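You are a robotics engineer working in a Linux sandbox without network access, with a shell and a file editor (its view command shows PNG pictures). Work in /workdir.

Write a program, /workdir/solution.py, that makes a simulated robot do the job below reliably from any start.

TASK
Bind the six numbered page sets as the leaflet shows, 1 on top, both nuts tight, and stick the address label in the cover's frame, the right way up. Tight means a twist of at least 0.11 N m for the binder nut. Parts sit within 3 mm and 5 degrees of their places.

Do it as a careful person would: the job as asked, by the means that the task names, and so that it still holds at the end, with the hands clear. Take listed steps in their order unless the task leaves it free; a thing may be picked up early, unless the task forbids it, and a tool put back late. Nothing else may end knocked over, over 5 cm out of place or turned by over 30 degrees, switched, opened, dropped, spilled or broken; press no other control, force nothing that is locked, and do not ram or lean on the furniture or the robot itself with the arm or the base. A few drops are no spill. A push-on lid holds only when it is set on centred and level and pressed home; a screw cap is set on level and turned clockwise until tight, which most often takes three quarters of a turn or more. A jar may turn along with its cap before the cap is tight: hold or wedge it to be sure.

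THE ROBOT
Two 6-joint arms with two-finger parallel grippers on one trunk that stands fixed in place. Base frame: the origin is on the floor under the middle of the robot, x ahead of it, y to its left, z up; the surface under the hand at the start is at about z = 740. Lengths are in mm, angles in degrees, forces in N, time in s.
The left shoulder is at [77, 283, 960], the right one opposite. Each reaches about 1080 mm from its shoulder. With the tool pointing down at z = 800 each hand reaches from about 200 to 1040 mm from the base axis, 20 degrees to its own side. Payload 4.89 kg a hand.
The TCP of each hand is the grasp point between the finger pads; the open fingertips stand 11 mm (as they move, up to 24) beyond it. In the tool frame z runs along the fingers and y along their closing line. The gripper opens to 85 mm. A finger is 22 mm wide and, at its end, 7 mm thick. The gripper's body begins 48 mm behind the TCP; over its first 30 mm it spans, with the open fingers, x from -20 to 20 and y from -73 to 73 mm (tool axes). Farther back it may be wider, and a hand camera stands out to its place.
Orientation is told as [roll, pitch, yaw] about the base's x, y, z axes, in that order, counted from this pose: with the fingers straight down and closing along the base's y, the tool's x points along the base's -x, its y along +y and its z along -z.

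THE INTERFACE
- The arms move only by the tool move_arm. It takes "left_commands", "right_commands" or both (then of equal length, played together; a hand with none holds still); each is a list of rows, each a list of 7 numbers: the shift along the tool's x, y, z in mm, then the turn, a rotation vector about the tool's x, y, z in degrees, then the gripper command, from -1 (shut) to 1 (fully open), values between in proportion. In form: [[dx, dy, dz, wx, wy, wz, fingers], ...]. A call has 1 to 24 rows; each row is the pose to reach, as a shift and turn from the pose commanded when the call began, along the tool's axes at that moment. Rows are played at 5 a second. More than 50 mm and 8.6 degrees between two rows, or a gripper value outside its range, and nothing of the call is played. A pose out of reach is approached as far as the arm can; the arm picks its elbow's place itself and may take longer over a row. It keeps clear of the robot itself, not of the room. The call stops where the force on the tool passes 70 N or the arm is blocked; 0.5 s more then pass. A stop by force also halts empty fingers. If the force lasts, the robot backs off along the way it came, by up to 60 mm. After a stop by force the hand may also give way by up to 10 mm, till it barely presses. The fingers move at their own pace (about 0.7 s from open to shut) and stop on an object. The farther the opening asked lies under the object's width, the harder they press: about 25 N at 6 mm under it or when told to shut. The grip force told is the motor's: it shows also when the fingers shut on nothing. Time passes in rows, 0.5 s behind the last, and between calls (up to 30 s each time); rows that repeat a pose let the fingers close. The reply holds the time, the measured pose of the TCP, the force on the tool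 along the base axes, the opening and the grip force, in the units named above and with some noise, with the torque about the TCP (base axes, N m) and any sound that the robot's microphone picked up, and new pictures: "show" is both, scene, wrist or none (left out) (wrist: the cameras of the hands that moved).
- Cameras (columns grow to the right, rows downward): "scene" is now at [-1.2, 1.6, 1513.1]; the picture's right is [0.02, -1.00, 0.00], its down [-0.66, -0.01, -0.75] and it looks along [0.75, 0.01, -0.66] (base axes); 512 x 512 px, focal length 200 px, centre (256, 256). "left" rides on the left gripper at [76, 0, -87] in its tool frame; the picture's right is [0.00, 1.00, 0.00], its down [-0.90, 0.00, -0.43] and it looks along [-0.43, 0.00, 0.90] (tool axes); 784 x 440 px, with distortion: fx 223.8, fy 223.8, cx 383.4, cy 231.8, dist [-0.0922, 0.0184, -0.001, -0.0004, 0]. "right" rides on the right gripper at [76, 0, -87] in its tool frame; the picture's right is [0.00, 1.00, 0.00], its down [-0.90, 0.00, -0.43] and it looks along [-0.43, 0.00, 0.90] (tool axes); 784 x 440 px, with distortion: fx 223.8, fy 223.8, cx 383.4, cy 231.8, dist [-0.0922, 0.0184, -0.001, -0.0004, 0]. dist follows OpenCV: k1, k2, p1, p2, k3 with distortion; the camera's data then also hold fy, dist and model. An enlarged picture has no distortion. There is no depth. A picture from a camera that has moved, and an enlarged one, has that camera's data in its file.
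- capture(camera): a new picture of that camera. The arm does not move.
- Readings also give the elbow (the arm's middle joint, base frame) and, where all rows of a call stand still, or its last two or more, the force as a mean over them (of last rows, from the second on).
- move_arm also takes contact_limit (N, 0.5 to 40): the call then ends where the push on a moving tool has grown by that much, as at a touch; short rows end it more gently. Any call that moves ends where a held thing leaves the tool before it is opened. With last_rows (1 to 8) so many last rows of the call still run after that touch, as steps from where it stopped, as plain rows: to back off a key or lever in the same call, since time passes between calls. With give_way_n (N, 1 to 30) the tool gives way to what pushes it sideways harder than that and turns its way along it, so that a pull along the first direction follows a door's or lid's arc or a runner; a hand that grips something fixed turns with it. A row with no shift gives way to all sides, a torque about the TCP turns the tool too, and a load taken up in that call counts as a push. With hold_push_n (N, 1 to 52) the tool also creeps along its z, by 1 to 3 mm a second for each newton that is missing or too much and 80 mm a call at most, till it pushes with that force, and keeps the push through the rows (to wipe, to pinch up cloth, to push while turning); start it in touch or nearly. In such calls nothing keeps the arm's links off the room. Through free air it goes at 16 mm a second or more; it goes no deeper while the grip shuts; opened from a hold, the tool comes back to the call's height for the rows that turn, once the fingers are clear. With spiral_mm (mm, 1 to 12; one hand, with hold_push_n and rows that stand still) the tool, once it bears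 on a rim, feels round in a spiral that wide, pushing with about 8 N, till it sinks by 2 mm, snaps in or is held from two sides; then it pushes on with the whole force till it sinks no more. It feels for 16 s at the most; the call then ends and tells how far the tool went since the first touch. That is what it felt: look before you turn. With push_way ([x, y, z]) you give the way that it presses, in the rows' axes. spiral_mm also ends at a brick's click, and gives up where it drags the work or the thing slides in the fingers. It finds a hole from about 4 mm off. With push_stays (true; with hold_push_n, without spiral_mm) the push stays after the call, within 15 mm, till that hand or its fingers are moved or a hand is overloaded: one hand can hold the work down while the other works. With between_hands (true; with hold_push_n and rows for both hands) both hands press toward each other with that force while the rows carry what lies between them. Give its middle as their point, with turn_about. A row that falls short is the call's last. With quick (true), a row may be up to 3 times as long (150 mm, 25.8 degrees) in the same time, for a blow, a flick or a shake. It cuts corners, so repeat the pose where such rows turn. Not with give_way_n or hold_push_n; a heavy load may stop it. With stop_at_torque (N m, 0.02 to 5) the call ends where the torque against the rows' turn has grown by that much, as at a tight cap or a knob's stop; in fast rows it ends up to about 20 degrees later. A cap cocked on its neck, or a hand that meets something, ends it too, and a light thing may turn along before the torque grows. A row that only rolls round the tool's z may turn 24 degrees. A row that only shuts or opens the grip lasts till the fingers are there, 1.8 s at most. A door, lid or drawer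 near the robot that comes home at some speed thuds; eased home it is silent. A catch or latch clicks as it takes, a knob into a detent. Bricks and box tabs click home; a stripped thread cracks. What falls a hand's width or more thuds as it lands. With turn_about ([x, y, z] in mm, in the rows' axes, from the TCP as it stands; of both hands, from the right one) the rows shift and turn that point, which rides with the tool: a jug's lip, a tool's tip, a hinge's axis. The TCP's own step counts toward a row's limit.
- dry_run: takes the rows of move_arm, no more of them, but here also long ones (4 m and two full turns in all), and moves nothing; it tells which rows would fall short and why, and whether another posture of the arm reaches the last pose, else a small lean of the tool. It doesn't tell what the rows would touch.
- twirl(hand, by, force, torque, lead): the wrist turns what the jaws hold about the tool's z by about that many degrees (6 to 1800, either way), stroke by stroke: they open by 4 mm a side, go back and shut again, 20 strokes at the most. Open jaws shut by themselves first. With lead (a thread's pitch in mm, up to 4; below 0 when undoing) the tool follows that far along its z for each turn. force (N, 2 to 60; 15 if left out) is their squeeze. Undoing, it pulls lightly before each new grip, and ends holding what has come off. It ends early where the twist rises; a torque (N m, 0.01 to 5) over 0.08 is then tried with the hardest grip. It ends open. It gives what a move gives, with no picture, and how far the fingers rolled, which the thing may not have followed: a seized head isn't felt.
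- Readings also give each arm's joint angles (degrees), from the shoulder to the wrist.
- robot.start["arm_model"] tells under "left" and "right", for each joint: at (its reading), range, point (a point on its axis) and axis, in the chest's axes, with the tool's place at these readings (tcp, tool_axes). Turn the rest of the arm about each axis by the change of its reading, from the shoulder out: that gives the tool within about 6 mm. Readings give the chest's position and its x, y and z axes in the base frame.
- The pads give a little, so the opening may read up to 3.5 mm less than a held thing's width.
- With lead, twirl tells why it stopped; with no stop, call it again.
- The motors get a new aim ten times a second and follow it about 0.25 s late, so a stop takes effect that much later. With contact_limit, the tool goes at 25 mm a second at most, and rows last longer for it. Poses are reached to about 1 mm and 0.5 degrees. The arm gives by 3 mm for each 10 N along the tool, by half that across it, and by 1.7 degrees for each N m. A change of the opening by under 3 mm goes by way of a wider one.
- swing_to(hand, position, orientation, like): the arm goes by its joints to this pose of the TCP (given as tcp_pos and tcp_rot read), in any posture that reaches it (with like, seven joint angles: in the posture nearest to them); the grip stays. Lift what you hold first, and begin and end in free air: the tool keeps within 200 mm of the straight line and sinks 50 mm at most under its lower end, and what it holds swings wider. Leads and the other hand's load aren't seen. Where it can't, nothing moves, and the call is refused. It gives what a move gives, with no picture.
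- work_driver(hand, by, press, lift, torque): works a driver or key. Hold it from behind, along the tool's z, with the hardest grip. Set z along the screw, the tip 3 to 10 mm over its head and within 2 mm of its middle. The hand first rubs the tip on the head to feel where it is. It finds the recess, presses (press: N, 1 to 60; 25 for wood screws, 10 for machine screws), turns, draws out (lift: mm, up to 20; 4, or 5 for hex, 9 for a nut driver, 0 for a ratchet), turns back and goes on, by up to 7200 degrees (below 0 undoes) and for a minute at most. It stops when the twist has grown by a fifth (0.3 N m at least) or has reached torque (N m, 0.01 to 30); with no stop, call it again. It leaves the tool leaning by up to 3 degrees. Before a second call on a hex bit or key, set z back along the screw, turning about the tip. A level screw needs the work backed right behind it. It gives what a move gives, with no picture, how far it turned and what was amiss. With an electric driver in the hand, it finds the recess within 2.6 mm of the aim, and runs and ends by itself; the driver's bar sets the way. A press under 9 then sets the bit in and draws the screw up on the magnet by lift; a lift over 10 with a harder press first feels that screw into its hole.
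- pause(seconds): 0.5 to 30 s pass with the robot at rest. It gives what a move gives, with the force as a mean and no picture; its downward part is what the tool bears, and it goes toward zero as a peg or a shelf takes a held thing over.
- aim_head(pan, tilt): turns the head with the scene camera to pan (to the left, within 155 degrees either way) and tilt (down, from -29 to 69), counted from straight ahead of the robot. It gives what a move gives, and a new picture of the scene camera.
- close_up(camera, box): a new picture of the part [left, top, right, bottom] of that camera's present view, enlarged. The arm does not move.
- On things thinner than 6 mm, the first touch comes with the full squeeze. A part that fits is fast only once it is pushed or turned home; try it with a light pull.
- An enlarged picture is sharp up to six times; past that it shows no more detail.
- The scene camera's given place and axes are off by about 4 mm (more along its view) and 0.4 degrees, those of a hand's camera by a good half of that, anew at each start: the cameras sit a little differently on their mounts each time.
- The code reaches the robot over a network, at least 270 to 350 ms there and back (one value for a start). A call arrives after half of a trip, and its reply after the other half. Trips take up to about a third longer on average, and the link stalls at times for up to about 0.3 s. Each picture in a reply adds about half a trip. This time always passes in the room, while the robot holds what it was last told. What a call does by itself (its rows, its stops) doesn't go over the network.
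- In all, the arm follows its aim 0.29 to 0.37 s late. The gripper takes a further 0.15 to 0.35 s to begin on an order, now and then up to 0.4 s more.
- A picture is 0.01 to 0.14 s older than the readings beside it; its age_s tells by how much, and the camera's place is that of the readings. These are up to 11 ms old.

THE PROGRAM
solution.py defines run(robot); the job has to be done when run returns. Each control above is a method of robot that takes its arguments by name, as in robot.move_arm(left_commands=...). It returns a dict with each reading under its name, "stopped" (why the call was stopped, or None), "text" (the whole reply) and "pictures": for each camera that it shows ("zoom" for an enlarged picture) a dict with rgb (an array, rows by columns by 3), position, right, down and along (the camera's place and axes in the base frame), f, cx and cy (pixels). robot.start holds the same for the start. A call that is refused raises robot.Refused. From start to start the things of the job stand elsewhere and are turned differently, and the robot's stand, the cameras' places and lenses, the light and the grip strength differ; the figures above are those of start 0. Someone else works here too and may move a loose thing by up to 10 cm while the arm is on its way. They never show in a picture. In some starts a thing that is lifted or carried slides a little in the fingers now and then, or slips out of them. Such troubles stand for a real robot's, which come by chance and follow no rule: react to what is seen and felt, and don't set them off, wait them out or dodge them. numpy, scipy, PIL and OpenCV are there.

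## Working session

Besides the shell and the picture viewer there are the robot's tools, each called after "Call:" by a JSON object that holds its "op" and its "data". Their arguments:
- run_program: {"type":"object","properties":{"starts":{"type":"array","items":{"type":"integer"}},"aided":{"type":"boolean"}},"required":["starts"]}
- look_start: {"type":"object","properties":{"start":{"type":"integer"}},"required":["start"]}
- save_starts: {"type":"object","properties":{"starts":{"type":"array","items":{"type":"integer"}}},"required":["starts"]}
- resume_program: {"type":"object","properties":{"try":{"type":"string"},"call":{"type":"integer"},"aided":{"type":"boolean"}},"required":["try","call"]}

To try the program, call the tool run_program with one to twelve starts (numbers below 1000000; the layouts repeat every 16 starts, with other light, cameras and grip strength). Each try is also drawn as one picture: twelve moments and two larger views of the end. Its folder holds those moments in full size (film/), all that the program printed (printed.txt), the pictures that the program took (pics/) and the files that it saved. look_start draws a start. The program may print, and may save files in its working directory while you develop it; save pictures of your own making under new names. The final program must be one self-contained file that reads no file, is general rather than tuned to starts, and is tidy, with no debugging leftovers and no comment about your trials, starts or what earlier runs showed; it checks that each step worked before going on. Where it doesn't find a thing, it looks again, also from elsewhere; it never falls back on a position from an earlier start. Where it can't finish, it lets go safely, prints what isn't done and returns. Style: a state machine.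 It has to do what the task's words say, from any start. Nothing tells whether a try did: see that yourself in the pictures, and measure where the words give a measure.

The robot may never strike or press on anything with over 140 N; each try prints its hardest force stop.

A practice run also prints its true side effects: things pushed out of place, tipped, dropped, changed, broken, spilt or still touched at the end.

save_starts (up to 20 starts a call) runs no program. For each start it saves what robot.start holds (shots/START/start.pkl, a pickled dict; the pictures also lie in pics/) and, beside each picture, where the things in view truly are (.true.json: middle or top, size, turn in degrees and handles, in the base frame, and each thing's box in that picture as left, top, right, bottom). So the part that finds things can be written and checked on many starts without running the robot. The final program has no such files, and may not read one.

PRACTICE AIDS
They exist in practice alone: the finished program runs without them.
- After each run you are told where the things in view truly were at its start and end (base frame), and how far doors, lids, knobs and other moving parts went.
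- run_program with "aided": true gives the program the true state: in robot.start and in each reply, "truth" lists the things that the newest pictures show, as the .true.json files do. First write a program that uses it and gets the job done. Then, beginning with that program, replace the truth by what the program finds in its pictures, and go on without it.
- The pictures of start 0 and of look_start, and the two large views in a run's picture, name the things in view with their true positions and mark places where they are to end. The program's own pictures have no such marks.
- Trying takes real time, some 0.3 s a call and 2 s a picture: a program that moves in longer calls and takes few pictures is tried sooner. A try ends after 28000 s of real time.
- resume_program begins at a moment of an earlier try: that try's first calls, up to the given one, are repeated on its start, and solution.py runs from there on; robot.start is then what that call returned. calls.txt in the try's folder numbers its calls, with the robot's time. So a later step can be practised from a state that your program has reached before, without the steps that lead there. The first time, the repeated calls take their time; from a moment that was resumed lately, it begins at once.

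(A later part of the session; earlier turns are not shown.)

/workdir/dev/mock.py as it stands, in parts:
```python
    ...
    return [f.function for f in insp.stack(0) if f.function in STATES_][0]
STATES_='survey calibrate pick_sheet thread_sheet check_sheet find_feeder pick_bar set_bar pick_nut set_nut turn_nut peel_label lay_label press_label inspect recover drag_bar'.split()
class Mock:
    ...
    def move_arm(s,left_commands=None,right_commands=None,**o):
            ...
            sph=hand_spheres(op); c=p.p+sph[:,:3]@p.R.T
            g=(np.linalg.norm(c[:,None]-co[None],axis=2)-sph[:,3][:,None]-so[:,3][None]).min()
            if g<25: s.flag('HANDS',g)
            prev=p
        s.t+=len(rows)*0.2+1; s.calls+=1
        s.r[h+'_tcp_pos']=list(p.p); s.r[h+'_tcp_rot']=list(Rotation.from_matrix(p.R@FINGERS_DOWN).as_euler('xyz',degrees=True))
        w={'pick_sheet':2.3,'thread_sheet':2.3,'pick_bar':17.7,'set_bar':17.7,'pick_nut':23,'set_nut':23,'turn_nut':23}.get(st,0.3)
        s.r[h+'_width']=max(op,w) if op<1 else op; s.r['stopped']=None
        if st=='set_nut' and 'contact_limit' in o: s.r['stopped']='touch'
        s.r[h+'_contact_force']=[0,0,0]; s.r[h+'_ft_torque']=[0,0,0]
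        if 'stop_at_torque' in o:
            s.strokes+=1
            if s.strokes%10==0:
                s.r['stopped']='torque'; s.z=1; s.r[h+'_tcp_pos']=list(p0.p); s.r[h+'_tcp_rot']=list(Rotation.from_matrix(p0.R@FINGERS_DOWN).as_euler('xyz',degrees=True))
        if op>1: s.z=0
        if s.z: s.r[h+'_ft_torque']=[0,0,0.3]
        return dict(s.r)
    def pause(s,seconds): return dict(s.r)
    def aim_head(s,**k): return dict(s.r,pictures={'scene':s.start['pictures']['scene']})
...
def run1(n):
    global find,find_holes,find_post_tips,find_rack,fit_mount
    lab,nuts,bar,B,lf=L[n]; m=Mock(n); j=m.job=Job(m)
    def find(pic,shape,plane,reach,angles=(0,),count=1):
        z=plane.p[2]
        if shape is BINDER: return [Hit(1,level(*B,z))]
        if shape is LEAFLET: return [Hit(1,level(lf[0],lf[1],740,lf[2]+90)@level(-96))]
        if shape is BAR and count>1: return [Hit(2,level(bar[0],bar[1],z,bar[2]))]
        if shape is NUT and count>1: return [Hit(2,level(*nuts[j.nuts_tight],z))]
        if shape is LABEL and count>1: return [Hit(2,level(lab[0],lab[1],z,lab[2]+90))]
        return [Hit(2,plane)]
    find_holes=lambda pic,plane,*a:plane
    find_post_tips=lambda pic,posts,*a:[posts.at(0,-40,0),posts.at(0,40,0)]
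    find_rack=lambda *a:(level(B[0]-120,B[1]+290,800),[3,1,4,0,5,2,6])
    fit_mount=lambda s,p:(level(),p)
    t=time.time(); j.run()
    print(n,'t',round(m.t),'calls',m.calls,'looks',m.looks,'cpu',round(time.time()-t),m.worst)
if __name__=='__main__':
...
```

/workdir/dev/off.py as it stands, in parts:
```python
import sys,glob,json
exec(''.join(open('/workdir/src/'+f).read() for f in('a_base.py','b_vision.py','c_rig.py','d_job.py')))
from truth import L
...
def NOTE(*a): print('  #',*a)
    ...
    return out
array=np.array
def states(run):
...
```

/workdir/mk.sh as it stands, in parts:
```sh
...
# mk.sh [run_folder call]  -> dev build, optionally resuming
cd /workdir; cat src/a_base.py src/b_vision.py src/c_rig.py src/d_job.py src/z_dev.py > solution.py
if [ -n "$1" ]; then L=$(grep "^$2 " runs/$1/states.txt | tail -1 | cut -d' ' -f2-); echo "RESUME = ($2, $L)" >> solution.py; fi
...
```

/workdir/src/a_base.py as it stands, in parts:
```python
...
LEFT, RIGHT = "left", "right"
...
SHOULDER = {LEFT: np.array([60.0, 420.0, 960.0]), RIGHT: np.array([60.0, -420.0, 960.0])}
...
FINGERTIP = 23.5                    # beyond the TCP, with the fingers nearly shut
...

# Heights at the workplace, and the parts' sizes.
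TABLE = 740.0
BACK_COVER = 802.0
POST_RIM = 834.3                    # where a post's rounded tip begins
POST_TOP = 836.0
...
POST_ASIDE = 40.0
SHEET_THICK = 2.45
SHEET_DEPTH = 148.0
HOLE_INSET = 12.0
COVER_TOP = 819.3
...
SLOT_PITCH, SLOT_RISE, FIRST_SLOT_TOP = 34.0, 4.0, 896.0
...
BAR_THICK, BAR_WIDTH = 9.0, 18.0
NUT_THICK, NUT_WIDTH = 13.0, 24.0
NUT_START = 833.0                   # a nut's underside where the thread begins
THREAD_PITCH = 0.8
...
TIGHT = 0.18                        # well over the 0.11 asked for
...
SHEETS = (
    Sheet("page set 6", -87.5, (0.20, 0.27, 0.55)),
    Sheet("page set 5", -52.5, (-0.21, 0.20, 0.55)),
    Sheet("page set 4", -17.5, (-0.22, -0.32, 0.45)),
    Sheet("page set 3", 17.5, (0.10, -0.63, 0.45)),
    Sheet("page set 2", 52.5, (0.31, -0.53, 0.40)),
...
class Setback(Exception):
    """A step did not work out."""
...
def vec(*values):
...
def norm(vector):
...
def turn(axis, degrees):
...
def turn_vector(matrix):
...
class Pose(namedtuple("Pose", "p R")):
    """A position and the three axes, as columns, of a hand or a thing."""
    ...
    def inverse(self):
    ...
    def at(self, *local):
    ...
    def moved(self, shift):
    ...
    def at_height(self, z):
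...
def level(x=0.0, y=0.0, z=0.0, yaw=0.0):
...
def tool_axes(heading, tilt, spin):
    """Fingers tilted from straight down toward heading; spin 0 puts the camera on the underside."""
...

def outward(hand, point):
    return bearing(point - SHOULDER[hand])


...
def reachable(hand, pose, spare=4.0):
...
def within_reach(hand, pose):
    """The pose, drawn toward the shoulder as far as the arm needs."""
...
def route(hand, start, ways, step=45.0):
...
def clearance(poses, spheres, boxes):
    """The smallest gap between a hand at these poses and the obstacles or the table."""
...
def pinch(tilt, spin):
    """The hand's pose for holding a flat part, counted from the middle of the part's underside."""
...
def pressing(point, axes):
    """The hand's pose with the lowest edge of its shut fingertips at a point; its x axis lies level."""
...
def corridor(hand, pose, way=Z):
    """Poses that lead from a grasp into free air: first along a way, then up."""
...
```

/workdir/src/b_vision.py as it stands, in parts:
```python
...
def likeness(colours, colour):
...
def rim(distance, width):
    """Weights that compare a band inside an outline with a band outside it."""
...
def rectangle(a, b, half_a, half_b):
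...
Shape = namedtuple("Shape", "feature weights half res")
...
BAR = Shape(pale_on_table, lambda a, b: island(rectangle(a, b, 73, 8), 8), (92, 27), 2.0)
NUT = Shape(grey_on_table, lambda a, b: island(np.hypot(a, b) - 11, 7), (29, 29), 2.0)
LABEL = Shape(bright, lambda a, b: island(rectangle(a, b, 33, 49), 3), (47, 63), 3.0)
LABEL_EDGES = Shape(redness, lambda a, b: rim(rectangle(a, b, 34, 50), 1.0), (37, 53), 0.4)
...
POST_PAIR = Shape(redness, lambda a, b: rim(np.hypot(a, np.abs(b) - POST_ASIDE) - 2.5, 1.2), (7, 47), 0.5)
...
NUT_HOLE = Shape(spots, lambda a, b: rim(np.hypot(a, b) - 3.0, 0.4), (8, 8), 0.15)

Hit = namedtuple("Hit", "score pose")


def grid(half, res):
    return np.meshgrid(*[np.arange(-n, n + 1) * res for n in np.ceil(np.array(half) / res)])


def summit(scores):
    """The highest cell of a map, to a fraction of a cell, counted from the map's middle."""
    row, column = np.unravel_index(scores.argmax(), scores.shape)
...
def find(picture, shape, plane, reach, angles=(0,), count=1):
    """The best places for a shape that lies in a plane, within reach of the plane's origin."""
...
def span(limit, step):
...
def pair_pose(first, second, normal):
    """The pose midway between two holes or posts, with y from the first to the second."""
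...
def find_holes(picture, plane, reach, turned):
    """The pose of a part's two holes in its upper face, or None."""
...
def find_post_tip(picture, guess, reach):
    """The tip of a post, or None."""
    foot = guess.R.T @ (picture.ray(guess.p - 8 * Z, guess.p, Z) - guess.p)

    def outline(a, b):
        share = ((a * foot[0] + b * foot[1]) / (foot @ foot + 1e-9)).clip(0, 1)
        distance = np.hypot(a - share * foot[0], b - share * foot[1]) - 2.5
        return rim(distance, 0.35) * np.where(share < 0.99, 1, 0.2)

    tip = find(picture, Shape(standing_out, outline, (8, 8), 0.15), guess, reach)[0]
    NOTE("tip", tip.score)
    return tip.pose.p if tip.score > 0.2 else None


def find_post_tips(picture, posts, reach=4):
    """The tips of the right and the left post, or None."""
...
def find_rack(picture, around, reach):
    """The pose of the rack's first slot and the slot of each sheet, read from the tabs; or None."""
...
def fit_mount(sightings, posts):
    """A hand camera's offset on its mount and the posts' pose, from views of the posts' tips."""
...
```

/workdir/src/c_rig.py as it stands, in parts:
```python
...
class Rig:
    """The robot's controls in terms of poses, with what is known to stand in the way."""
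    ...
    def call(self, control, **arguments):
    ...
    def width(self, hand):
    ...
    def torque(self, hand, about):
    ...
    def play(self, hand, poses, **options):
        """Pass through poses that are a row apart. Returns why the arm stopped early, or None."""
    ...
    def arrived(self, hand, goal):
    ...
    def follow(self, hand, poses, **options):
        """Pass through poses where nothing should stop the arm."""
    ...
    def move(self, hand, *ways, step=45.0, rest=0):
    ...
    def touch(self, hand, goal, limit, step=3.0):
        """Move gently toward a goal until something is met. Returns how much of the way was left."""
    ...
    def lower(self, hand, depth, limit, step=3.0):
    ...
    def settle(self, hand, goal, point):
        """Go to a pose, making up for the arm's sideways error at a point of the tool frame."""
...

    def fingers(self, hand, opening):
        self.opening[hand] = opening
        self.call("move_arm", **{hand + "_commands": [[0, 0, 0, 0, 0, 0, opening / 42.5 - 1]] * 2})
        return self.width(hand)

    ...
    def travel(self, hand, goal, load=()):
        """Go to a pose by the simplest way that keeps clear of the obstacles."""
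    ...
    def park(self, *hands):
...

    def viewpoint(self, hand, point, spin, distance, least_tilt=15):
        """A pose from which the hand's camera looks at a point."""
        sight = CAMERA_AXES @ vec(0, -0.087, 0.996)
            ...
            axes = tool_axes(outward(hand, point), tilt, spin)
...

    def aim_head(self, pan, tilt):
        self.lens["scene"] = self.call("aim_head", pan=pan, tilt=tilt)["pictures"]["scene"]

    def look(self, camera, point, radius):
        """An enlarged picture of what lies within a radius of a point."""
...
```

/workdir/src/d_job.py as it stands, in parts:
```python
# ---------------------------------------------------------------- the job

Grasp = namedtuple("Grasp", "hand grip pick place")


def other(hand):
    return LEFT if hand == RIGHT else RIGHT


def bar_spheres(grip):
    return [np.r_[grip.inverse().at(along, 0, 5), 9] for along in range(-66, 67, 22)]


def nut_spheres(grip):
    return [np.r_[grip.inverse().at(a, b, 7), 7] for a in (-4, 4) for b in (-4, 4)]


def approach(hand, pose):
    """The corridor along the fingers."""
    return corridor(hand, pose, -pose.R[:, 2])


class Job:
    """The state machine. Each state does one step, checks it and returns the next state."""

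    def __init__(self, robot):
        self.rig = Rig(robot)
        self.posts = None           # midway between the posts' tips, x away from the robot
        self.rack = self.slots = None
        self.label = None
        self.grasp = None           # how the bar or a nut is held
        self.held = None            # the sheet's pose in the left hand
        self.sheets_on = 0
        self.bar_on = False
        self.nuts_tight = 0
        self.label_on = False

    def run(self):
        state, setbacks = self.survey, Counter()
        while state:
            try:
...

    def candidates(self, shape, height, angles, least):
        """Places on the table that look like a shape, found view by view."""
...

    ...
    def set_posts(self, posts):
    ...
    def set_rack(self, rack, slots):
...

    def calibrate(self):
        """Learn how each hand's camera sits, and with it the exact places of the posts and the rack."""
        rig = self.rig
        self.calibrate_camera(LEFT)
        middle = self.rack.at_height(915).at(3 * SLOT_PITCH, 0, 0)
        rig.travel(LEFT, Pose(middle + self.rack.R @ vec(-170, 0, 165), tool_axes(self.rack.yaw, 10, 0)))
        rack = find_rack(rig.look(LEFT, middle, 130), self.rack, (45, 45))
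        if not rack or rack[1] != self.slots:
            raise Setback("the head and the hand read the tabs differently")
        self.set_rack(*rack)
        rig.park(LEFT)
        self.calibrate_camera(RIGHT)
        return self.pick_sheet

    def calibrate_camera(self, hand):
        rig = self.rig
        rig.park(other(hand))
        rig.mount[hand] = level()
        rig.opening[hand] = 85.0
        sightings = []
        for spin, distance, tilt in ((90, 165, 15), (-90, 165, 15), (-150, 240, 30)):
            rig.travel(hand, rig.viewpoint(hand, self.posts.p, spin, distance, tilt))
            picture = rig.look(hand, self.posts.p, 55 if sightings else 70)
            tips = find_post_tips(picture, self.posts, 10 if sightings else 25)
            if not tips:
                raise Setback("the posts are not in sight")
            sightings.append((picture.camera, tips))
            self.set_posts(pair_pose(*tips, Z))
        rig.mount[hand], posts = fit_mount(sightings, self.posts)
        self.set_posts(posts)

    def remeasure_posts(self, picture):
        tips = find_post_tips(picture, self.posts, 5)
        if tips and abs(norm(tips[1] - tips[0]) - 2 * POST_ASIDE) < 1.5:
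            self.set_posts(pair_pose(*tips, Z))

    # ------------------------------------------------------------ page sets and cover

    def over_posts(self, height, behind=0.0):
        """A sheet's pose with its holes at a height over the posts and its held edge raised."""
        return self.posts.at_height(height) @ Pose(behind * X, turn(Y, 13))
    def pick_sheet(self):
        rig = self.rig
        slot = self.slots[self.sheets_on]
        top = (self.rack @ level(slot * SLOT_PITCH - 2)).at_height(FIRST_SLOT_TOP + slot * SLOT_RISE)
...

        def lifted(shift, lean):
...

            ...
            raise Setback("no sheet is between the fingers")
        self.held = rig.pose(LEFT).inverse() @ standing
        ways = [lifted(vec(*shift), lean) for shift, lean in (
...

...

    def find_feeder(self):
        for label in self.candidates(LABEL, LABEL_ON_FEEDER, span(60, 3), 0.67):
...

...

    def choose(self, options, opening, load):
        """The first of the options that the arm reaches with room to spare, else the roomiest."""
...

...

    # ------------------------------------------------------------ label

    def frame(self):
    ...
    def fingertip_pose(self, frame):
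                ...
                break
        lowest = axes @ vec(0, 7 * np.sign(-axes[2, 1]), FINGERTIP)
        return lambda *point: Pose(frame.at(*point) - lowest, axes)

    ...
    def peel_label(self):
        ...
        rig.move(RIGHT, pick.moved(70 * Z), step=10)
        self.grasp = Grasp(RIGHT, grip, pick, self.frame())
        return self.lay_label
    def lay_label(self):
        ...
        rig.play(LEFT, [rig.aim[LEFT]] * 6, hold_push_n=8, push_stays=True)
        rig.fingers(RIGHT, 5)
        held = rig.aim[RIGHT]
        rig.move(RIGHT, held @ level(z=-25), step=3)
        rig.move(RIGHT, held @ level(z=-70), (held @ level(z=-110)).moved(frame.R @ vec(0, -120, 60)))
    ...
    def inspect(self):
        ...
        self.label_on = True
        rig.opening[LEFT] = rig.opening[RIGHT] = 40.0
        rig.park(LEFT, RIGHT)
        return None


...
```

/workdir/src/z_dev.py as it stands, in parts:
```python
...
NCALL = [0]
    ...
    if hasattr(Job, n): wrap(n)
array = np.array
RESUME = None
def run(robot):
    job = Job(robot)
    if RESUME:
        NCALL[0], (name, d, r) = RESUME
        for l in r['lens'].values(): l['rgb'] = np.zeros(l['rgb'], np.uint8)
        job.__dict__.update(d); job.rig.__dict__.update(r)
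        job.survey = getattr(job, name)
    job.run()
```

View /tmp/m.png

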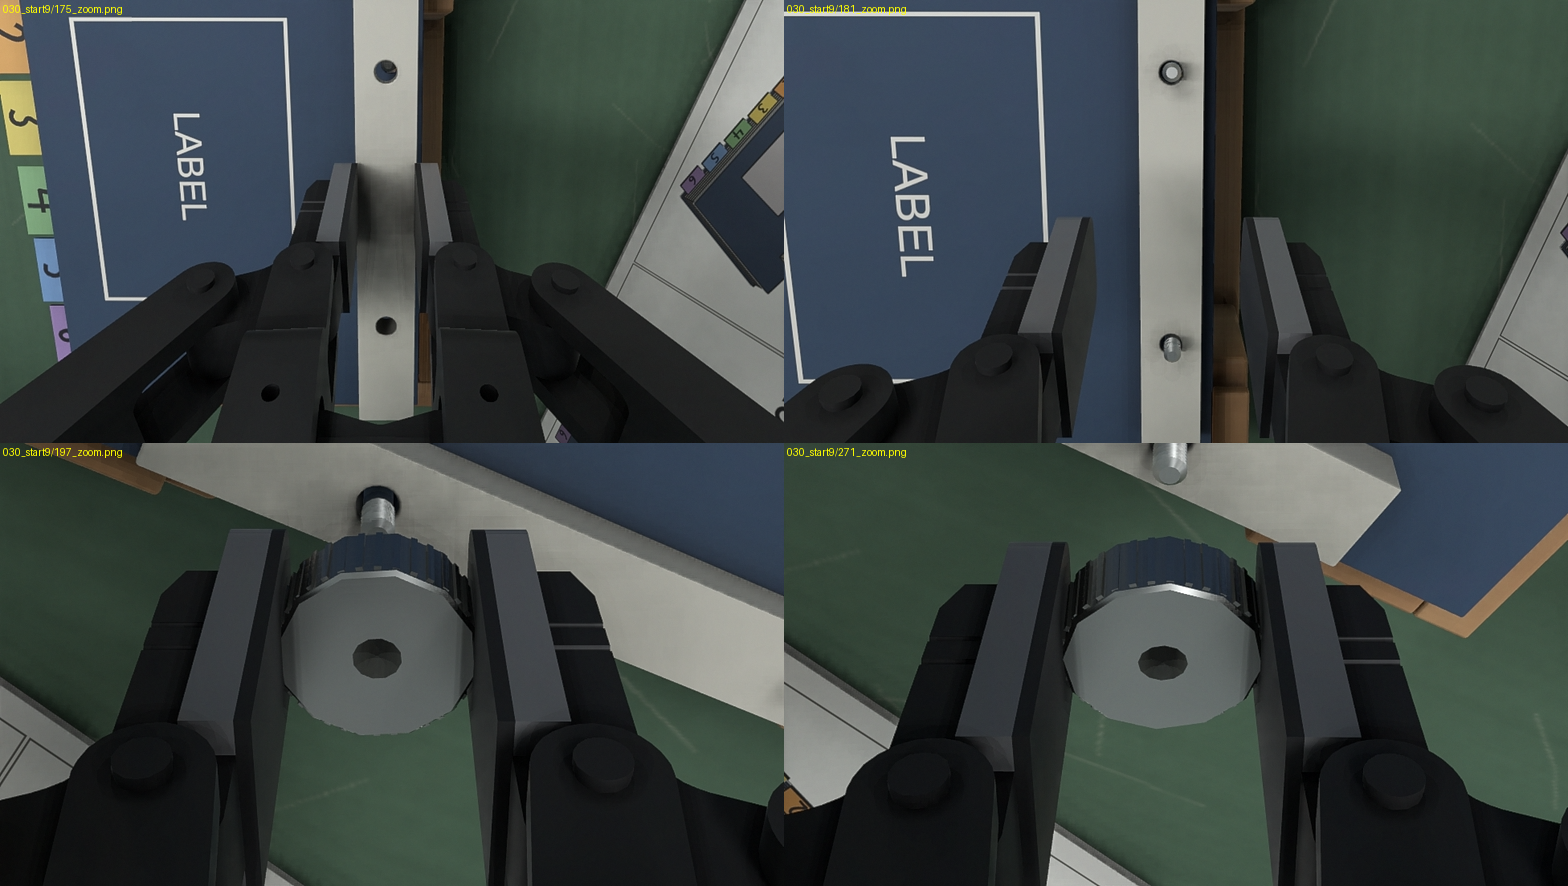

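```bash
cd /workdir/src; python3 - <<'E'
old = open('d_job.py').read()
def part(a, b): return old[old.index(a):old.index(b)]
new = '''# ---------------------------------------------------------------- the job

# A loose part: how it is found, its sizes, and its shape as spheres along its x axis.
Kind = namedtuple("Kind", "name shape turns thick width opening spheres")
CLAMP_BAR = Kind("clamp bar", BAR, 90, BAR_THICK, BAR_WIDTH, 30.0, [(a, 0, 5, 9) for a in range(-66, 67, 22)])
BINDER_NUT = Kind("nut", NUT, 0, NUT_THICK, NUT_WIDTH, 38.0, [(0, 0, 7, 11)])

# A way to hold a part: the hand, its pose counted from the part, where it takes the part,
# and the heading at which it sets it on the binder.
Grasp = namedtuple("Grasp", "hand grip pick heading")


def other(hand):
    return LEFT if hand == RIGHT else RIGHT


def nearer_hand(point):
    return min((RIGHT, LEFT), key=lambda hand: norm(point - SHOULDER[hand]))


def spheres_at(pose, kind):
    return np.array([(*pose.at(*sphere[:3]), sphere[3]) for sphere in kind.spheres])


def approach(hand, pose):
    """The corridor along the fingers."""
    return corridor(hand, pose, -pose.R[:, 2])


class Job:
    """The state machine. Each state does one step, checks it and returns the next state."""

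    def __init__(self, robot):
        self.rig = Rig(robot)
        self.posts = None           # midway between the posts' tips, x away from the robot
        self.rack = self.slots = None
        self.label = None
        self.grasp = None           # how the part in hand is held
        self.calibrated = False
        self.sheets_on = 0
        self.bar_on = False
        self.nuts_on = self.nuts_tight = 0
        self.label_on = False

    def run(self):
        state, setbacks = self.survey, Counter()
        while state:
            try:
                state = state()
            except Setback as setback:
                print(f"{state.__name__}: {setback}")
                step = tuple(self.undone())
                setbacks[step] += 1
                if state == self.finish:
                    break
                state = self.recover if setbacks[step] < 4 else self.finish
        undone = self.undone()
        print("Not done: " + ", ".join(undone) if undone else "The binder is bound and labelled.")

    def undone(self):
        steps = [sheet.name for sheet in SHEETS[self.sheets_on:]] + ["clamp bar"] * (not self.bar_on)
        return steps + ["nut"] * (2 - self.nuts_tight) + ["label"] * (not self.label_on)

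    def next_step(self):
        if not self.calibrated:
            return self.survey
        if self.sheets_on < len(SHEETS):
            return self.thread_sheet if self.grasp else self.pick_sheet
        if not self.label:
            return self.find_feeder
        if not self.bar_on:
            return self.set_bar if self.grasp else self.pick_bar
        if self.nuts_tight < self.nuts_on:
            return self.turn_nut
        if self.nuts_on < 2:
            return self.set_nut if self.grasp else self.pick_nut
        if not self.label_on:
            return self.lay_label if self.grasp else self.peel_label
        return self.finish

    def recover(self):
        """Take stock of what is in hand, draw empty hands back and go on from there."""
        rig = self.rig
        rig.call("pause", seconds=1.0)
        if self.grasp and self.nuts_tight < 2 and rig.width(self.grasp.hand) < 0.9:
            print("The part has slipped out of the fingers.")
            self.grasp = None
        for hand in (LEFT, RIGHT):
            if not (self.grasp and self.grasp.hand == hand):
                rig.withdraw(hand)
        return self.next_step()

    def finish(self):
        """Set down whatever is still in hand, and put both hands out of the way."""
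        rig = self.rig
        if self.grasp:
            rig.lower(self.grasp.hand, rig.pose(self.grasp.hand).p[2] - TABLE, 4, step=5)
        for hand in (LEFT, RIGHT):
            rig.withdraw(hand)
        rig.park(LEFT, RIGHT)
        return None

    # ------------------------------------------------------------ finding things

    def overviews(self):
        """Pictures of the table with the point each one shows: from the head, then from the hands."""
        rig = self.rig
        rig.park(LEFT, RIGHT)
        for y in (-150, -500, 200, 500):
            point = vec(860, y, 770)
            yield rig.look("scene", point, 330), point
        middle = self.posts.p[1] if self.posts else 0.0
        for x, aside in ((980, -30), (900, -330), (700, -150), (900, 300), (700, 200), (780, -560)):
            point = vec(x, middle + aside, TABLE)
            hand = nearer_hand(point)
            if rig.visit(hand, point, -150, 400, 24):
                yield rig.look(hand, point, 260), point

''' + part('    def candidates(', '    def calibrate(self)') + '''    def calibrate(self):
        """Learn how each hand's camera sits, and with it the exact places of the posts and the rack."""
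        rig = self.rig
        self.calibrate_camera(LEFT)
        middle = self.rack.at_height(915).at(3 * SLOT_PITCH, 0, 0)
        rig.travel(LEFT, Pose(middle + self.rack.R @ vec(-170, 0, 165), tool_axes(self.rack.yaw, 10, 0)))
        rack = find_rack(rig.look(LEFT, middle, 130), self.rack, (45, 45))
        if not rack or rack[1] != self.slots:
            raise Setback("the head and the hand read the tabs differently")
        self.set_rack(*rack)
        self.calibrate_camera(RIGHT)
        self.calibrated = True
        return self.pick_sheet

    def calibrate_camera(self, hand):
        rig = self.rig
        rig.mount[hand] = level()
        sightings = []
        for view in ((90, 165, 15), (-90, 165, 15), WATCHING):
            if not rig.visit(hand, self.posts.p, *view):
                raise Setback("the posts are out of reach")
            picture = rig.look(hand, self.posts.p, 55 if sightings else 70)
            rough = find(picture, POST_PAIR, self.posts, 10 if sightings else 25, span(4, 1))[0]
            tips = find_post_tips(picture, rough.pose)
            if not tips:
                raise Setback("the posts are not in sight")
            sightings.append((picture.camera, tips))
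            self.set_posts(pair_pose(*tips, Z))
        rig.mount[hand], posts = fit_mount(sightings, self.posts)
        self.set_posts(posts)

    def follow_posts(self, picture):
        """The binder has some play in its cradle, so the posts are measured anew for each part."""
        tips = find_post_tips(picture, self.posts)
        NOTE("posts", tips and pair_pose(*tips, Z).p - self.posts.p, tips and norm(tips[1] - tips[0]))
        if tips and abs(norm(tips[1] - tips[0]) - 2 * POST_ASIDE) < 1.5:
            self.set_posts(pair_pose(*tips, Z))

    # ------------------------------------------------------------ page sets and cover

    def over_posts(self, height, behind=0.0):
        """A sheet's pose with its holes at a height over the posts and its held edge raised."""
        return self.posts.at_height(height) @ Pose(behind * X, turn(Y, 13))

    def watch_posts(self):
        """Have the right hand look down on the posts."""
        rig = self.rig
        view = rig.viewpoint(RIGHT, self.posts.p, *WATCHING)
        if norm(view.p - rig.pose(RIGHT).p) > 25:
            rig.travel(RIGHT, view)

    def pick_sheet(self):
        rig = self.rig
        self.watch_posts()
''' + part('        slot = self.slots[self.sheets_on]', '        self.held = rig.pose(LEFT).inverse() @ standing') + '''        self.grasp = Grasp(LEFT, standing.inverse() @ rig.pose(LEFT), pick, self.posts.yaw)
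        ways = [lifted(vec(*shift), lean) for shift, lean in (
            ((0, 0, 20), 1.5), ((0, 0, 44), 4), ((6, 0, 80), 10), ((5, 0, 125), 25), ((0, 0, 185), 45))]
        ways += [self.posts.at_height(height) @ Pose(vec(x, y, 0), turn(Y, slope))
                 for x, y, height, slope in ((-175, 200, 970, 25), (-175, 60, 950, 14), (-130, 0, 875, 13))]
        ways.append(self.over_posts(848, -30))
        rig.move(LEFT, *[within_reach(LEFT, way @ self.grasp.grip) for way in ways])
        return self.thread_sheet

    def measure_sheet(self):
        """Hold the sheet just short of the posts, and see where both are. Returns the grip."""
        rig = self.rig
        hover = self.over_posts(848, -30) @ self.grasp.grip
        if not rig.arrived(LEFT, hover):
            rig.move(LEFT, rig.aim[LEFT].at_height(hover.p[2]), hover)
        face = rig.pose(LEFT) @ self.grasp.grip.inverse() @ level(z=SHEET_THICK / 2)
        picture = rig.look(RIGHT, (face.p + self.posts.p) / 2, 65)
        self.follow_posts(picture)
        holes = find_holes(picture, face, 18, 10)
        if not holes:
            raise Setback("the sheet's holes are not in sight")
        NOTE("holes", holes.p - face.p, holes.yaw - face.yaw)
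        self.grasp = self.grasp._replace(grip=(holes @ level(z=-SHEET_THICK / 2)).inverse() @ rig.pose(LEFT))
        return self.grasp.grip

    def thread_sheet(self):
        rig = self.rig
        self.watch_posts()
        for offset in ((0, 0), (0, 0), (1.5, 0), (-1.5, 0), (0, 1.5), (0, -1.5)):
            grip = self.measure_sheet()
            rig.move(LEFT, self.over_posts(843, -8) @ grip)
            rig.settle(LEFT, self.over_posts(840) @ level(*offset) @ grip, grip.inverse().p)
            free = rig.torque(LEFT, rig.pose(LEFT).p)
            rig.shift(LEFT, -10 * Z, step=3, rest=2)
            if abs((rig.torque(LEFT, rig.pose(LEFT).p) - free) @ self.posts.R[:, 1]) < 0.15:
                break
        else:
            raise Setback("the holes do not go over the posts")
        low = self.over_posts(BACK_COVER + self.sheets_on * SHEET_THICK + 7)
        rig.shift(LEFT, (low.p[2] - 830) * Z, step=4)
        rig.fingers(LEFT, 10)
        self.grasp = None
        clear = low @ level(-50) @ grip
        rig.move(LEFT, clear, step=10)
        raised = self.posts.R @ turn(Y, 15) @ self.posts.R.T @ clear.R
        rig.move(LEFT, Pose(clear.p + self.posts.R @ vec(-90, 60, 100), raised))
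        return self.check_sheet

    def check_sheet(self):
        sheet = SHEETS[self.sheets_on]
        height = BACK_COVER + (self.sheets_on + 1) * SHEET_THICK
        place = (self.posts @ level(HOLE_INSET - SHEET_DEPTH / 2)).at_height(height)
        hit = find(self.rig.look(RIGHT, place.p, 125), lying(sheet), place, 15, span(6, 1))[0]
        NOTE("sheet", sheet.name, hit.score, hit.pose.p - place.p, hit.pose.yaw - place.yaw)
        if hit.score < 0.35 or norm(hit.pose.p - place.p) > 5:
            raise Setback(f"{sheet.name} does not lie in its place")
        self.sheets_on += 1
        self.set_rack(self.rack, self.slots)
        return self.next_step()

    # ------------------------------------------------------------ picking loose parts

''' + part('    def find_feeder', '    def choose') + '''    def measure(self, kind, hand, guess, reach):
        """The exact pose of a part that lies within reach of a guess, or None."""
        picture = self.rig.look(hand, guess.p, kind.shape.half[0] / 2 + reach + 10)
        top = guess.at_height(TABLE + kind.thick)
        rough = find(picture, kind.shape, top.moved(-2 * Z), reach, span(kind.turns, 3))[0]
        top = rough.pose.at_height(top.p[2])
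        if kind is BINDER_NUT:
            hole = find(picture, NUT_HOLE, top, 6)[0]
            exact = hole.pose if hole.score > 0.3 else None
        else:
            holes = find_holes(picture, top @ level(yaw=-90), 14, 5)
            exact = holes and holes @ level(yaw=90)
        NOTE(kind.name, rough.score, rough.pose.p, exact and exact.p, exact and exact.yaw)
        return exact.at_height(TABLE) if exact and rough.score > 1.3 else None

    def locate(self, kind):
        """Search the table for a part, and make sure of it with a close look."""
        for guess in self.candidates(kind.shape, TABLE + 0.7 * kind.thick, span(kind.turns, 3), 1.75):
            hand = nearer_hand(guess.p)
            if self.rig.visit(hand, guess.p, -150, 220, 27):
                part = self.measure(kind, hand, guess, 45)
                if part:
                    return part
        raise Setback(f"the {kind.name} is not to be found")

    def seat(self, kind, heading):
        """Where the bar or the next nut is to be set on."""
        if kind is CLAMP_BAR:
            return level(*self.posts.p[:2], COVER_TOP, heading)
        return level(*self.posts.at(0, POST_ASIDE * (1 if self.nuts_tight else -1), 0)[:2], NUT_START, heading)

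    def pinches(self, kind, part):
        """Ways to pinch a part, the handiest first: the hand, the grip, the part's pose and headings to set it on."""
        if kind is CLAMP_BAR:
            for tilt, hand, end in itertools.product((15, 5, 25, 35), (RIGHT, LEFT), (0, 180)):
                yield hand, pinch(tilt, 180), part @ level(yaw=end), self.posts.yaw + vec(90, -90)
            return
        choices = itertools.product((RIGHT, LEFT), (0, 10, 18, 25, 32, 40), (0, 180), span(165, 15))
        for hand, tilt, spin, aside in sorted(
                choices, key=lambda c: c[1] + abs(c[3]) / 10 + c[2] / 40 + 12 * (c[0] == LEFT)):
            yield (hand, pinch(tilt, spin), level(*part.p, outward(hand, part.p) + aside),
                   outward(hand, self.seat(kind, 0).p) + vec(0, -25, 25))

    def plan_pick(self, kind, part):
        """The first pinch that the arm reaches with room to spare, else the roomiest; or None."""
        best, best_room = None, 5.0
        for hand, grip, lying_at, headings in self.pinches(kind, part):
            ways = approach(hand, lying_at @ grip)
            headings = [heading for heading in headings
                        if all(reachable(hand, (self.seat(kind, heading) @ grip).moved(rise * Z)) for rise in (0, 28))]
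            if headings and all(reachable(hand, way) for way in ways[:2]):
                rows = [ways[0], *route(hand, ways[0], ways[1:], 15)]
                room = min(self.rig.room(rows, kind.opening), self.rig.room(rows, 0, spheres_at(grip.inverse(), kind)) + 5)
                if room > best_room:
                    best, best_room = Grasp(hand, grip, ways[0], headings[0]), room
            if best_room > 10:
                break
        return best

    def plan_drag(self, kind, part):
        """The hand, its pose with the fingertips on the part, and the shift that brings the part into the open."""
        rig = self.rig
        nearest = self.posts.p[0] - TABLE_EDGE + 35
        shifts = [length * turn(Z, angle) @ X for length in (70, 110, 150, 190) for angle in range(0, 360, 20)]
        spheres = spheres_at(level(), kind)

        def free(shift):
            path = [part.moved(shift * share) for share in np.linspace(0.1, 1, 10)]
            return (spheres_at(path[-1], kind)[:, 0].min() > nearest
                    and clearance(path, spheres * (1, 1, 1, 0.8), rig.obstacles.values()) > 3
                    and clearance(path[-1:], spheres * (1, 1, 1, 0.8), rig.obstacles.values()) > 45)

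        shifts = (shift for shift in shifts if free(shift) and self.plan_pick(kind, part.moved(shift)))
        for shift in shifts:
            for tilt, along, hand, aside in itertools.product(
                    range(20, 62, 8), sorted(spheres[:, 0] * 0.94, key=abs), (RIGHT, LEFT), (0, -25, 25)):
                point = part.at(along, 0, kind.thick)
                press = pressing(point, tool_axes(outward(hand, point) + aside, tilt, 90))
                ways = [press.moved(shift), *approach(hand, press)]
                if (all(reachable(hand, way) for way in ways[:3])
                        and rig.room(route(hand, ways[0].moved(40 * Z), ways, 20), 0) > 12):
                    return hand, press, shift
        raise Setback(f"the {kind.name} is out of reach")

    def drag(self, kind, part):
        """Slide a part that cannot be pinched where it lies, with the fingertips on top of it."""
        rig = self.rig
        hand, press, shift = self.plan_drag(kind, part)
        NOTE("drag", hand, press.p, shift)
        ways = approach(hand, press)
        rig.park(other(hand))
        rig.opening[hand] = 0.0
        rig.travel(hand, ways[4])
        rig.move(hand, ways[3], ways[2], ways[1], press.moved(7 * Z))
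        if rig.lower(hand, 12, 3) == 0:
            raise Setback(f"the {kind.name} is not under the fingertips")
        rig.wipe(hand, [rig.aim[hand].moved(shift)], 6)
        rig.withdraw(hand)

    def pick_part(self, kind):
        rig = self.rig
        part = self.locate(kind)
        grasp = self.plan_pick(kind, part)
        if not grasp:
            self.drag(kind, part)
            part = self.locate(kind)
            grasp = self.plan_pick(kind, part)
        if not grasp:
            raise Setback(f"the {kind.name} is still out of reach")
        hand, ways = grasp.hand, approach(grasp.hand, grasp.pick)
        rig.park(other(hand))
        rig.opening[hand] = kind.opening
        rig.travel(hand, ways[4])
        rig.move(hand, ways[3], ways[2])
        part = grasp.pick @ grasp.grip.inverse()
        seen = self.measure(kind, hand, part, 25)
        if not seen or norm(seen.p - part.p) > 8 or norm(turn_vector(part.R.T @ seen.R)) > 8:
            raise Setback(f"the {kind.name} has been moved")
        ways = approach(hand, seen @ grasp.grip)
        rig.move(hand, ways[1])
        if rig.touch(hand, ways[0], 6, step=5) > 3:
            raise Setback("the fingers came down on something")
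        if abs(rig.fingers(hand, 0) - kind.width + 0.8) > 2.5:
            raise Setback(f"the {kind.name} is not between the fingers")
        too_high = (rig.pose(hand) @ grasp.grip.inverse()).p[2] - TABLE
        self.grasp = grasp._replace(grip=grasp.grip.moved(too_high * Z), pick=ways[0])
        rig.move(hand, *ways[1:], step=30)

    def set_on(self, kind, goal, depth):
        """Lower the part in hand over the post tips until it has sunk by a depth, and let go of it."""
        rig = self.rig
        hand, grip = self.grasp[:2]

        def sunk():
            NOTE("sunk", POST_TOP - (rig.pose(hand) @ grip.inverse()).p[2], (rig.pose(hand) @ grip.inverse()).p - goal.p)
            return POST_TOP - (rig.pose(hand) @ grip.inverse()).p[2]

        hover = goal.at_height(POST_TOP + 4) @ grip
        rig.move(hand, hover.moved(5 * Z))
        rig.settle(hand, hover, grip.inverse().p)
        rig.lower(hand, depth + 8, 4, step=2)
        if sunk() < 1.8:
            rig.feel_for_hole(hand)
        if sunk() < depth - 1.2:
            rig.move(hand, hover.moved(5 * Z))
            raise Setback(f"the {kind.name} does not go over the post")
        rig.fingers(hand, kind.opening)
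        self.grasp = None
        rig.move(hand, *corridor(hand, rig.aim[hand])[1:3])

    # ------------------------------------------------------------ clamp bar

    def pick_bar(self):
        self.pick_part(CLAMP_BAR)
        return self.set_bar

    def set_bar(self):
        rig = self.rig
        hand, grip, _, heading = self.grasp
        beside = (self.seat(CLAMP_BAR, heading) @ grip).moved(self.posts.R @ vec(-60, 0, 26))
        rig.travel(hand, corridor(hand, beside)[2], spheres_at(grip.inverse(), CLAMP_BAR))
        rig.move(hand, beside)
        face = rig.pose(hand) @ grip.inverse() @ level(z=BAR_THICK, yaw=-90)
        picture = rig.look(hand, (face.p + self.posts.p) / 2, 70)
        self.follow_posts(picture)
        holes = find_holes(picture, face, 14, 2)
        if not holes:
            raise Setback("the bar's holes are not in sight")
        NOTE("bar in hand", face.inverse().at(*holes.p), holes.yaw - face.yaw)
        self.grasp = self.grasp._replace(grip=(holes @ level(z=-BAR_THICK, yaw=90)).inverse() @ rig.pose(hand))
        seat = self.seat(CLAMP_BAR, self.posts.yaw + 90 * np.sign(math.sin(math.radians(heading - self.posts.yaw))))
        self.set_on(CLAMP_BAR, seat, POST_TOP - COVER_TOP - 1.5)
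        top = seat.moved(BAR_THICK * Z)
        hit = find(rig.look(hand, top.p, 75), BAR_ON_COVER, top, 10, span(4, 1))[0]
        NOTE("bar on", hit.score, hit.pose.p - top.p, hit.pose.yaw - top.yaw)
        self.bar_on = True
        return self.pick_nut

    # ------------------------------------------------------------ nuts

    def pick_nut(self):
        self.pick_part(BINDER_NUT)
        return self.set_nut

    def set_nut(self):
        rig = self.rig
        hand, grip, _, heading = self.grasp
        ways = corridor(hand, self.seat(BINDER_NUT, heading) @ grip)
        rig.travel(hand, ways[3], spheres_at(grip.inverse(), BINDER_NUT))
        rig.move(hand, ways[2], ways[1])
        top = rig.pose(hand) @ grip.inverse() @ level(z=NUT_THICK)
        hole = find(rig.look(hand, top.p, 25), NUT_HOLE, top, 8)[0]
        NOTE("nut in hand", hole.score, top.inverse().at(*hole.pose.p))
        if hole.score < 0.3:
            raise Setback("the nut's hole is not in sight")
        self.grasp = self.grasp._replace(grip=grip.moved(-top.inverse().at(*hole.pose.p)[0] * X))
        self.set_on(BINDER_NUT, self.seat(BINDER_NUT, heading), POST_TOP - NUT_START)
        self.follow_nut(hand, NUT_START)
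        self.nuts_on += 1
        return self.turn_nut

    def follow_nut(self, hand, height):
        """See that the nut sits on its post at this height, and where the post now is."""
        top = self.seat(BINDER_NUT, 0).at_height(height + NUT_THICK)
        hole = find(self.rig.look(hand, top.p, 25), NUT_HOLE, top, 6)[0]
        NOTE("nut on post", hole.score, hole.pose.p - top.p)
        if hole.score < 0.3:
            raise Setback("the nut is not on its post")
        self.set_posts(self.posts.moved(hole.pose.p - top.p))

    def plan_strokes(self, post):
        """The hand, its grip and the headings between which it can turn the nut."""
        hands = sorted((RIGHT, LEFT), key=lambda hand: norm(self.rig.pose(hand).p - post))
        for tilt, hand in itertools.product((0, 8, 14, 20, 26, 32), hands):
            middle, grip = outward(hand, post), pinch(tilt, 0)
            for half in (120, 90, 60):
                poses = [level(*post[:2], NUT_START, middle + aside) @ grip for aside in span(half, 15)]
                if (all(reachable(hand, pose, 8) for pose in poses)
                        and self.rig.room([pose.moved(20 * Z) for pose in poses], BINDER_NUT.opening) > 8):
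                    return hand, grip, middle + half, middle - half
        raise Setback("no hand can turn the nut")

    def turn_nut(self):
        rig = self.rig
        post = self.seat(BINDER_NUT, 0).p
        hand, grip, first, last = self.plan_strokes(post)
        seated = COVER_TOP + BAR_THICK
        turned = 0.0

        def holding(heading):
            sunk = THREAD_PITCH * (turned + first - heading) / 360
            return level(*post[:2], max(seated, NUT_START - sunk), heading) @ grip

        def arc(start, end, pitch):
            return [holding(angle) for angle in np.linspace(start, end, math.ceil(abs(end - start) / pitch) + 1)[1:]]

        def twist():
            return rig.torque(hand, post)[2]

        def stroke():
            """Grip the nut and turn it. Returns the heading reached and whether the nut is tight."""
            heading, idle, firm = first, twist(), 0
            if abs(rig.fingers(hand, 0) - NUT_WIDTH + 0.8) > 3:
                raise Setback("the nut is not between the fingers")
            while heading > last + 6 and firm < 2:
                if twist() - idle < TIGHT / 2:
                    if not rig.play(hand, arc(heading, last, 8), stop_at_torque=0.13):
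                        return last, False
                    heading += (holding(heading).inverse() @ rig.pose(hand) @ grip.inverse() @ grip).yaw * 0
                    heading = (first + last) / 2 + (level(yaw=-(first + last) / 2) @ rig.pose(hand) @ grip.inverse()).yaw
                heading -= 6
                rig.move(hand, holding(heading), rest=3)
                NOTE("creep", turned + first - heading, twist() - idle)
                firm = firm + 1 if twist() - idle > TIGHT else 0
            return heading, firm == 2

        rig.park(other(hand))
        rig.opening[hand] = BINDER_NUT.opening
        ways = corridor(hand, holding(first))
        rig.travel(hand, ways[2])
        rig.move(hand, ways[1])
        rig.move(hand, ways[0], step=8, rest=3)
        while turned < 10 * 360:
            heading, tight = stroke()
            rig.fingers(hand, BINDER_NUT.opening)
            if tight:
                rig.move(hand, *corridor(hand, rig.aim[hand])[1:3])
                self.follow_nut(hand, seated)
                self.nuts_tight += 1
                return self.next_step()
            turned += first - heading
            rig.follow(hand, arc(heading, first, 24) + [holding(first)] * 3, quick=True)
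        raise Setback("the nut turns without getting tight")

''' + old[old.index('    # ------------------------------------------------------------ label'):]
new = new.replace('''                    heading += (holding(heading).inverse() @ rig.pose(hand) @ grip.inverse() @ grip).yaw * 0
''', '')
new = new.replace('''        lowest = axes @ vec(0, 7 * np.sign(-axes[2, 1]), FINGERTIP)
        return lambda *point: Pose(frame.at(*point) - lowest, axes)''', '''        return lambda *point: pressing(frame.at(*point), axes)''')
new = new.replace('Grasp(RIGHT, grip, pick, self.frame())', 'Grasp(RIGHT, grip, pick, self.posts.yaw)')
new = new.replace('''        rig.fingers(RIGHT, 5)
''', '''        rig.fingers(RIGHT, 5)
        self.grasp = None
''')
new = new.replace('''        rig.opening[LEFT] = rig.opening[RIGHT] = 40.0
        rig.park(LEFT, RIGHT)
        return None
''', '''        return self.finish
''')
open('d_job.py', 'w').write(new)

def sub(f, a, b):
    s = open(f).read(); assert s.count(a) == 1, (f, a, s.count(a)); open(f, 'w').write(s.replace(a, b))
sub('d_job.py', '''def other(hand):
    return LEFT if hand == RIGHT else RIGHT


''', '')
sub('a_base.py', '''def outward(''', '''def other(hand):
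    return LEFT if hand == RIGHT else RIGHT


def outward(''')
sub('a_base.py', '''TABLE = 740.0
''', '''TABLE = 740.0
TABLE_EDGE = 272.0                  # in front of the posts
''')
sub('a_base.py', '''
# Heights at''', '''WATCHING = (-150, 240, 30)          # spin, distance and least tilt of a hand that watches the posts

# Heights at''')
sub('b_vision.py', '''LABEL = Shape(''', '''BAR_ON_COVER = Shape(redness, lambda a, b: rim(rectangle(a, b, 75, 9), 1.5), (80, 14), 0.7)
LABEL = Shape(''')
sub('b_vision.py', '''Hit = namedtuple("Hit", "score pose")

''', '''Hit = namedtuple("Hit", "score pose")


def lying(sheet):
    """The shape of a sheet that lies flat, and so in brighter light than in the rack."""
    return Shape(lambda colours, res: likeness(colours, np.add(sheet.colour, (0, 0, 0.3))),
                 lambda a, b: rim(rectangle(a, b, SHEET_DEPTH / 2, 105.5), 2.5), (82, 113), 1.0)

''')
sub('b_vision.py', '''    NOTE("tip", tip.score)
''', '')
sub('c_rig.py', '''    def fingers(self''', '''    def pushing(self, hand, force):
        """The options for a call in which the hand keeps pushing straight down."""
        return {"hold_push_n": force, "push_way": [float(v) for v in -self.aim[hand].R[2]]}

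    def wipe(self, hand, ways, force):
        """Slide the hand along a surface that it presses on."""
        rows = [self.aim[hand]] * 2 + route(hand, self.aim[hand], ways, 6)
        for first in range(0, len(rows), 24):
            self.follow(hand, rows[first:first + 24], **self.pushing(hand, force))

    def feel_for_hole(self, hand):
        self.play(hand, [self.aim[hand]] * 3, spiral_mm=4, **self.pushing(hand, 6))
        NOTE(self.now["text"][-400:])
        self.aim[hand] = self.pose(hand)

    def fingers(self''')
sub('c_rig.py', '''    def viewpoint(self, hand, point, spin, distance, least_tilt=15):''', '''    def withdraw(self, hand):
        """Let go, and draw the hand back along its fingers and up into free air."""
        if self.pose(hand).p[2] < 940:
            if self.opening[hand] == 0 and self.width(hand) > 0.6:
                self.fingers(hand, self.width(hand) + 12)
            start = self.aim[hand]
            back = within_reach(hand, start @ level(z=-45))
            self.move(hand, back, within_reach(hand, back.moved(70 * Z)), step=15)

    def viewpoint(self, hand, point, spin, distance, least_tilt):''')
sub('c_rig.py', '''    def aim_head(''', '''    def visit(self, hand, point, *view):
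        """Bring a hand, open, to look at a point, with the other one out of the way. Returns whether it could."""
        pose = self.viewpoint(hand, point, *view)
        if pose:
            self.park(other(hand))
            self.opening[hand] = 85.0
            self.travel(hand, pose)
        return pose is not None

    def aim_head(''')
sub('d_job.py', '''        rig.park(LEFT)
        rig.opening[RIGHT] = 85.0
        rig.travel(RIGHT, rig.viewpoint(RIGHT, self.label.p, 90, 210))
''', '''        rig.visit(RIGHT, self.label.p, 90, 210, 15)
''')
s = open('z_dev.py').read()
s = s.replace("'survey calibrate pick_sheet", "'recover finish survey calibrate pick_sheet")
s = s.replace('''    job = Job(robot)
    if RESUME:
''', '''    if RESUME:
        robot.start = {**robot.pause(seconds=0.5), 'pictures': {}}
    job = Job(robot)
    if RESUME:
''').replace("        NCALL[0], (name, d, r) = RESUME\n", "        NCALL[0], (name, d, r) = RESUME\n        NCALL[0] += 1\n").replace("array = np.array\n", "array = np.array\nfloat32 = np.float32\n")
open('z_dev.py', 'w').write(s)
E
cd ../dev; python3 - <<'E'
s=open('mock.py').read()
s=s.replace("recover drag_bar","recover finish")
s=s.replace("if st=='set_nut' and 'contact_limit' in o: s.r['stopped']='touch'","if 'contact_limit' in o and (st in('set_nut','set_bar') or st.startswith('pick') and o['contact_limit']==3): s.r['stopped']='touch'\n        if 'hold_push_n' in o and st.startswith('pick'): s.drag+=p.p-p0.p\n        s.r['text']=''")
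s=s.replace("s.t=0;","s.drag=np.zeros(3); s.t=0;")
s=s.replace("level(bar[0],bar[1],z,bar[2]))]","level(bar[0],bar[1],z,bar[2]).moved(m.drag))]")
s=s.replace("print(n,'t'","print(n,m.drag,'t'")
s=s.replace("    def pause(s,seconds): return dict(s.r)","    def pause(s,seconds): return dict(s.r)")
s=s.replace("if shape is NUT and count>1","if shape is NUT and count>1")
open('mock.py','w').write(s)
s=open('off.py').read()
s=s.replace("array=np.array","array=np.array; float32=np.float32")
open('off.py','w').write(s)
E
for n in 0 1 2 3 4 5 6 7 8 9 10 11 12 13 14 15; do echo $n; done | xargs -P 8 -n1 python3 mock.py 2>&1 | cut -c1-330
```

```text
Still running in the background as job /tmp/bash_jobs.1000/ebebae72ece1 (pid 5587).
```

```bash
cat /tmp/bash_jobs.1000/ebebae72ece1/stdout /tmp/bash_jobs.1000/ebebae72ece1/stderr; nproc; ps aux | grep mock | head -12 | cut -c1-150
```

```text
2
agent     5592  0.0  0.0   3528  2412 ?        S    22:14   0:00 xargs -P 8 -n1 python3 mock.py
agent     5640  0.0  0.0   4320  2608 ?        S    22:33   0:00 grep mock
```

```bash
kill -- -$(cat /tmp/bash_jobs.1000/ebebae72ece1/pid); pkill -f mock.py; cd /workdir/dev; timeout -s INT 25 python3 mock.py 3 2>&1 | tail -22 | cut -c1-200
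```

```text
Traceback (most recent call last):
  File "/workdir/dev/mock.py", line 76, in <module>
    for n in map(int,sys.argv[1:]) if sys.argv[1:] else range(16): run1(n)
                                                                   ~~~~^^^
  File "/workdir/dev/mock.py", line 73, in run1
    t=time.time(); j.run()
                   ~~~~~^^
  File "<string>", line 732, in run
  File "<string>", line 1171, in pick_nut
  File "<string>", line 1094, in pick_part
  File "<string>", line 1077, in drag
  File "<string>", line 1063, in plan_drag
  File "<string>", line 1062, in <genexpr>
  File "<string>", line 1042, in plan_pick
  File "<string>", line 609, in room
  File "<string>", line 204, in clearance
  File "<string>", line 189, in gap
KeyboardInterrupt
```

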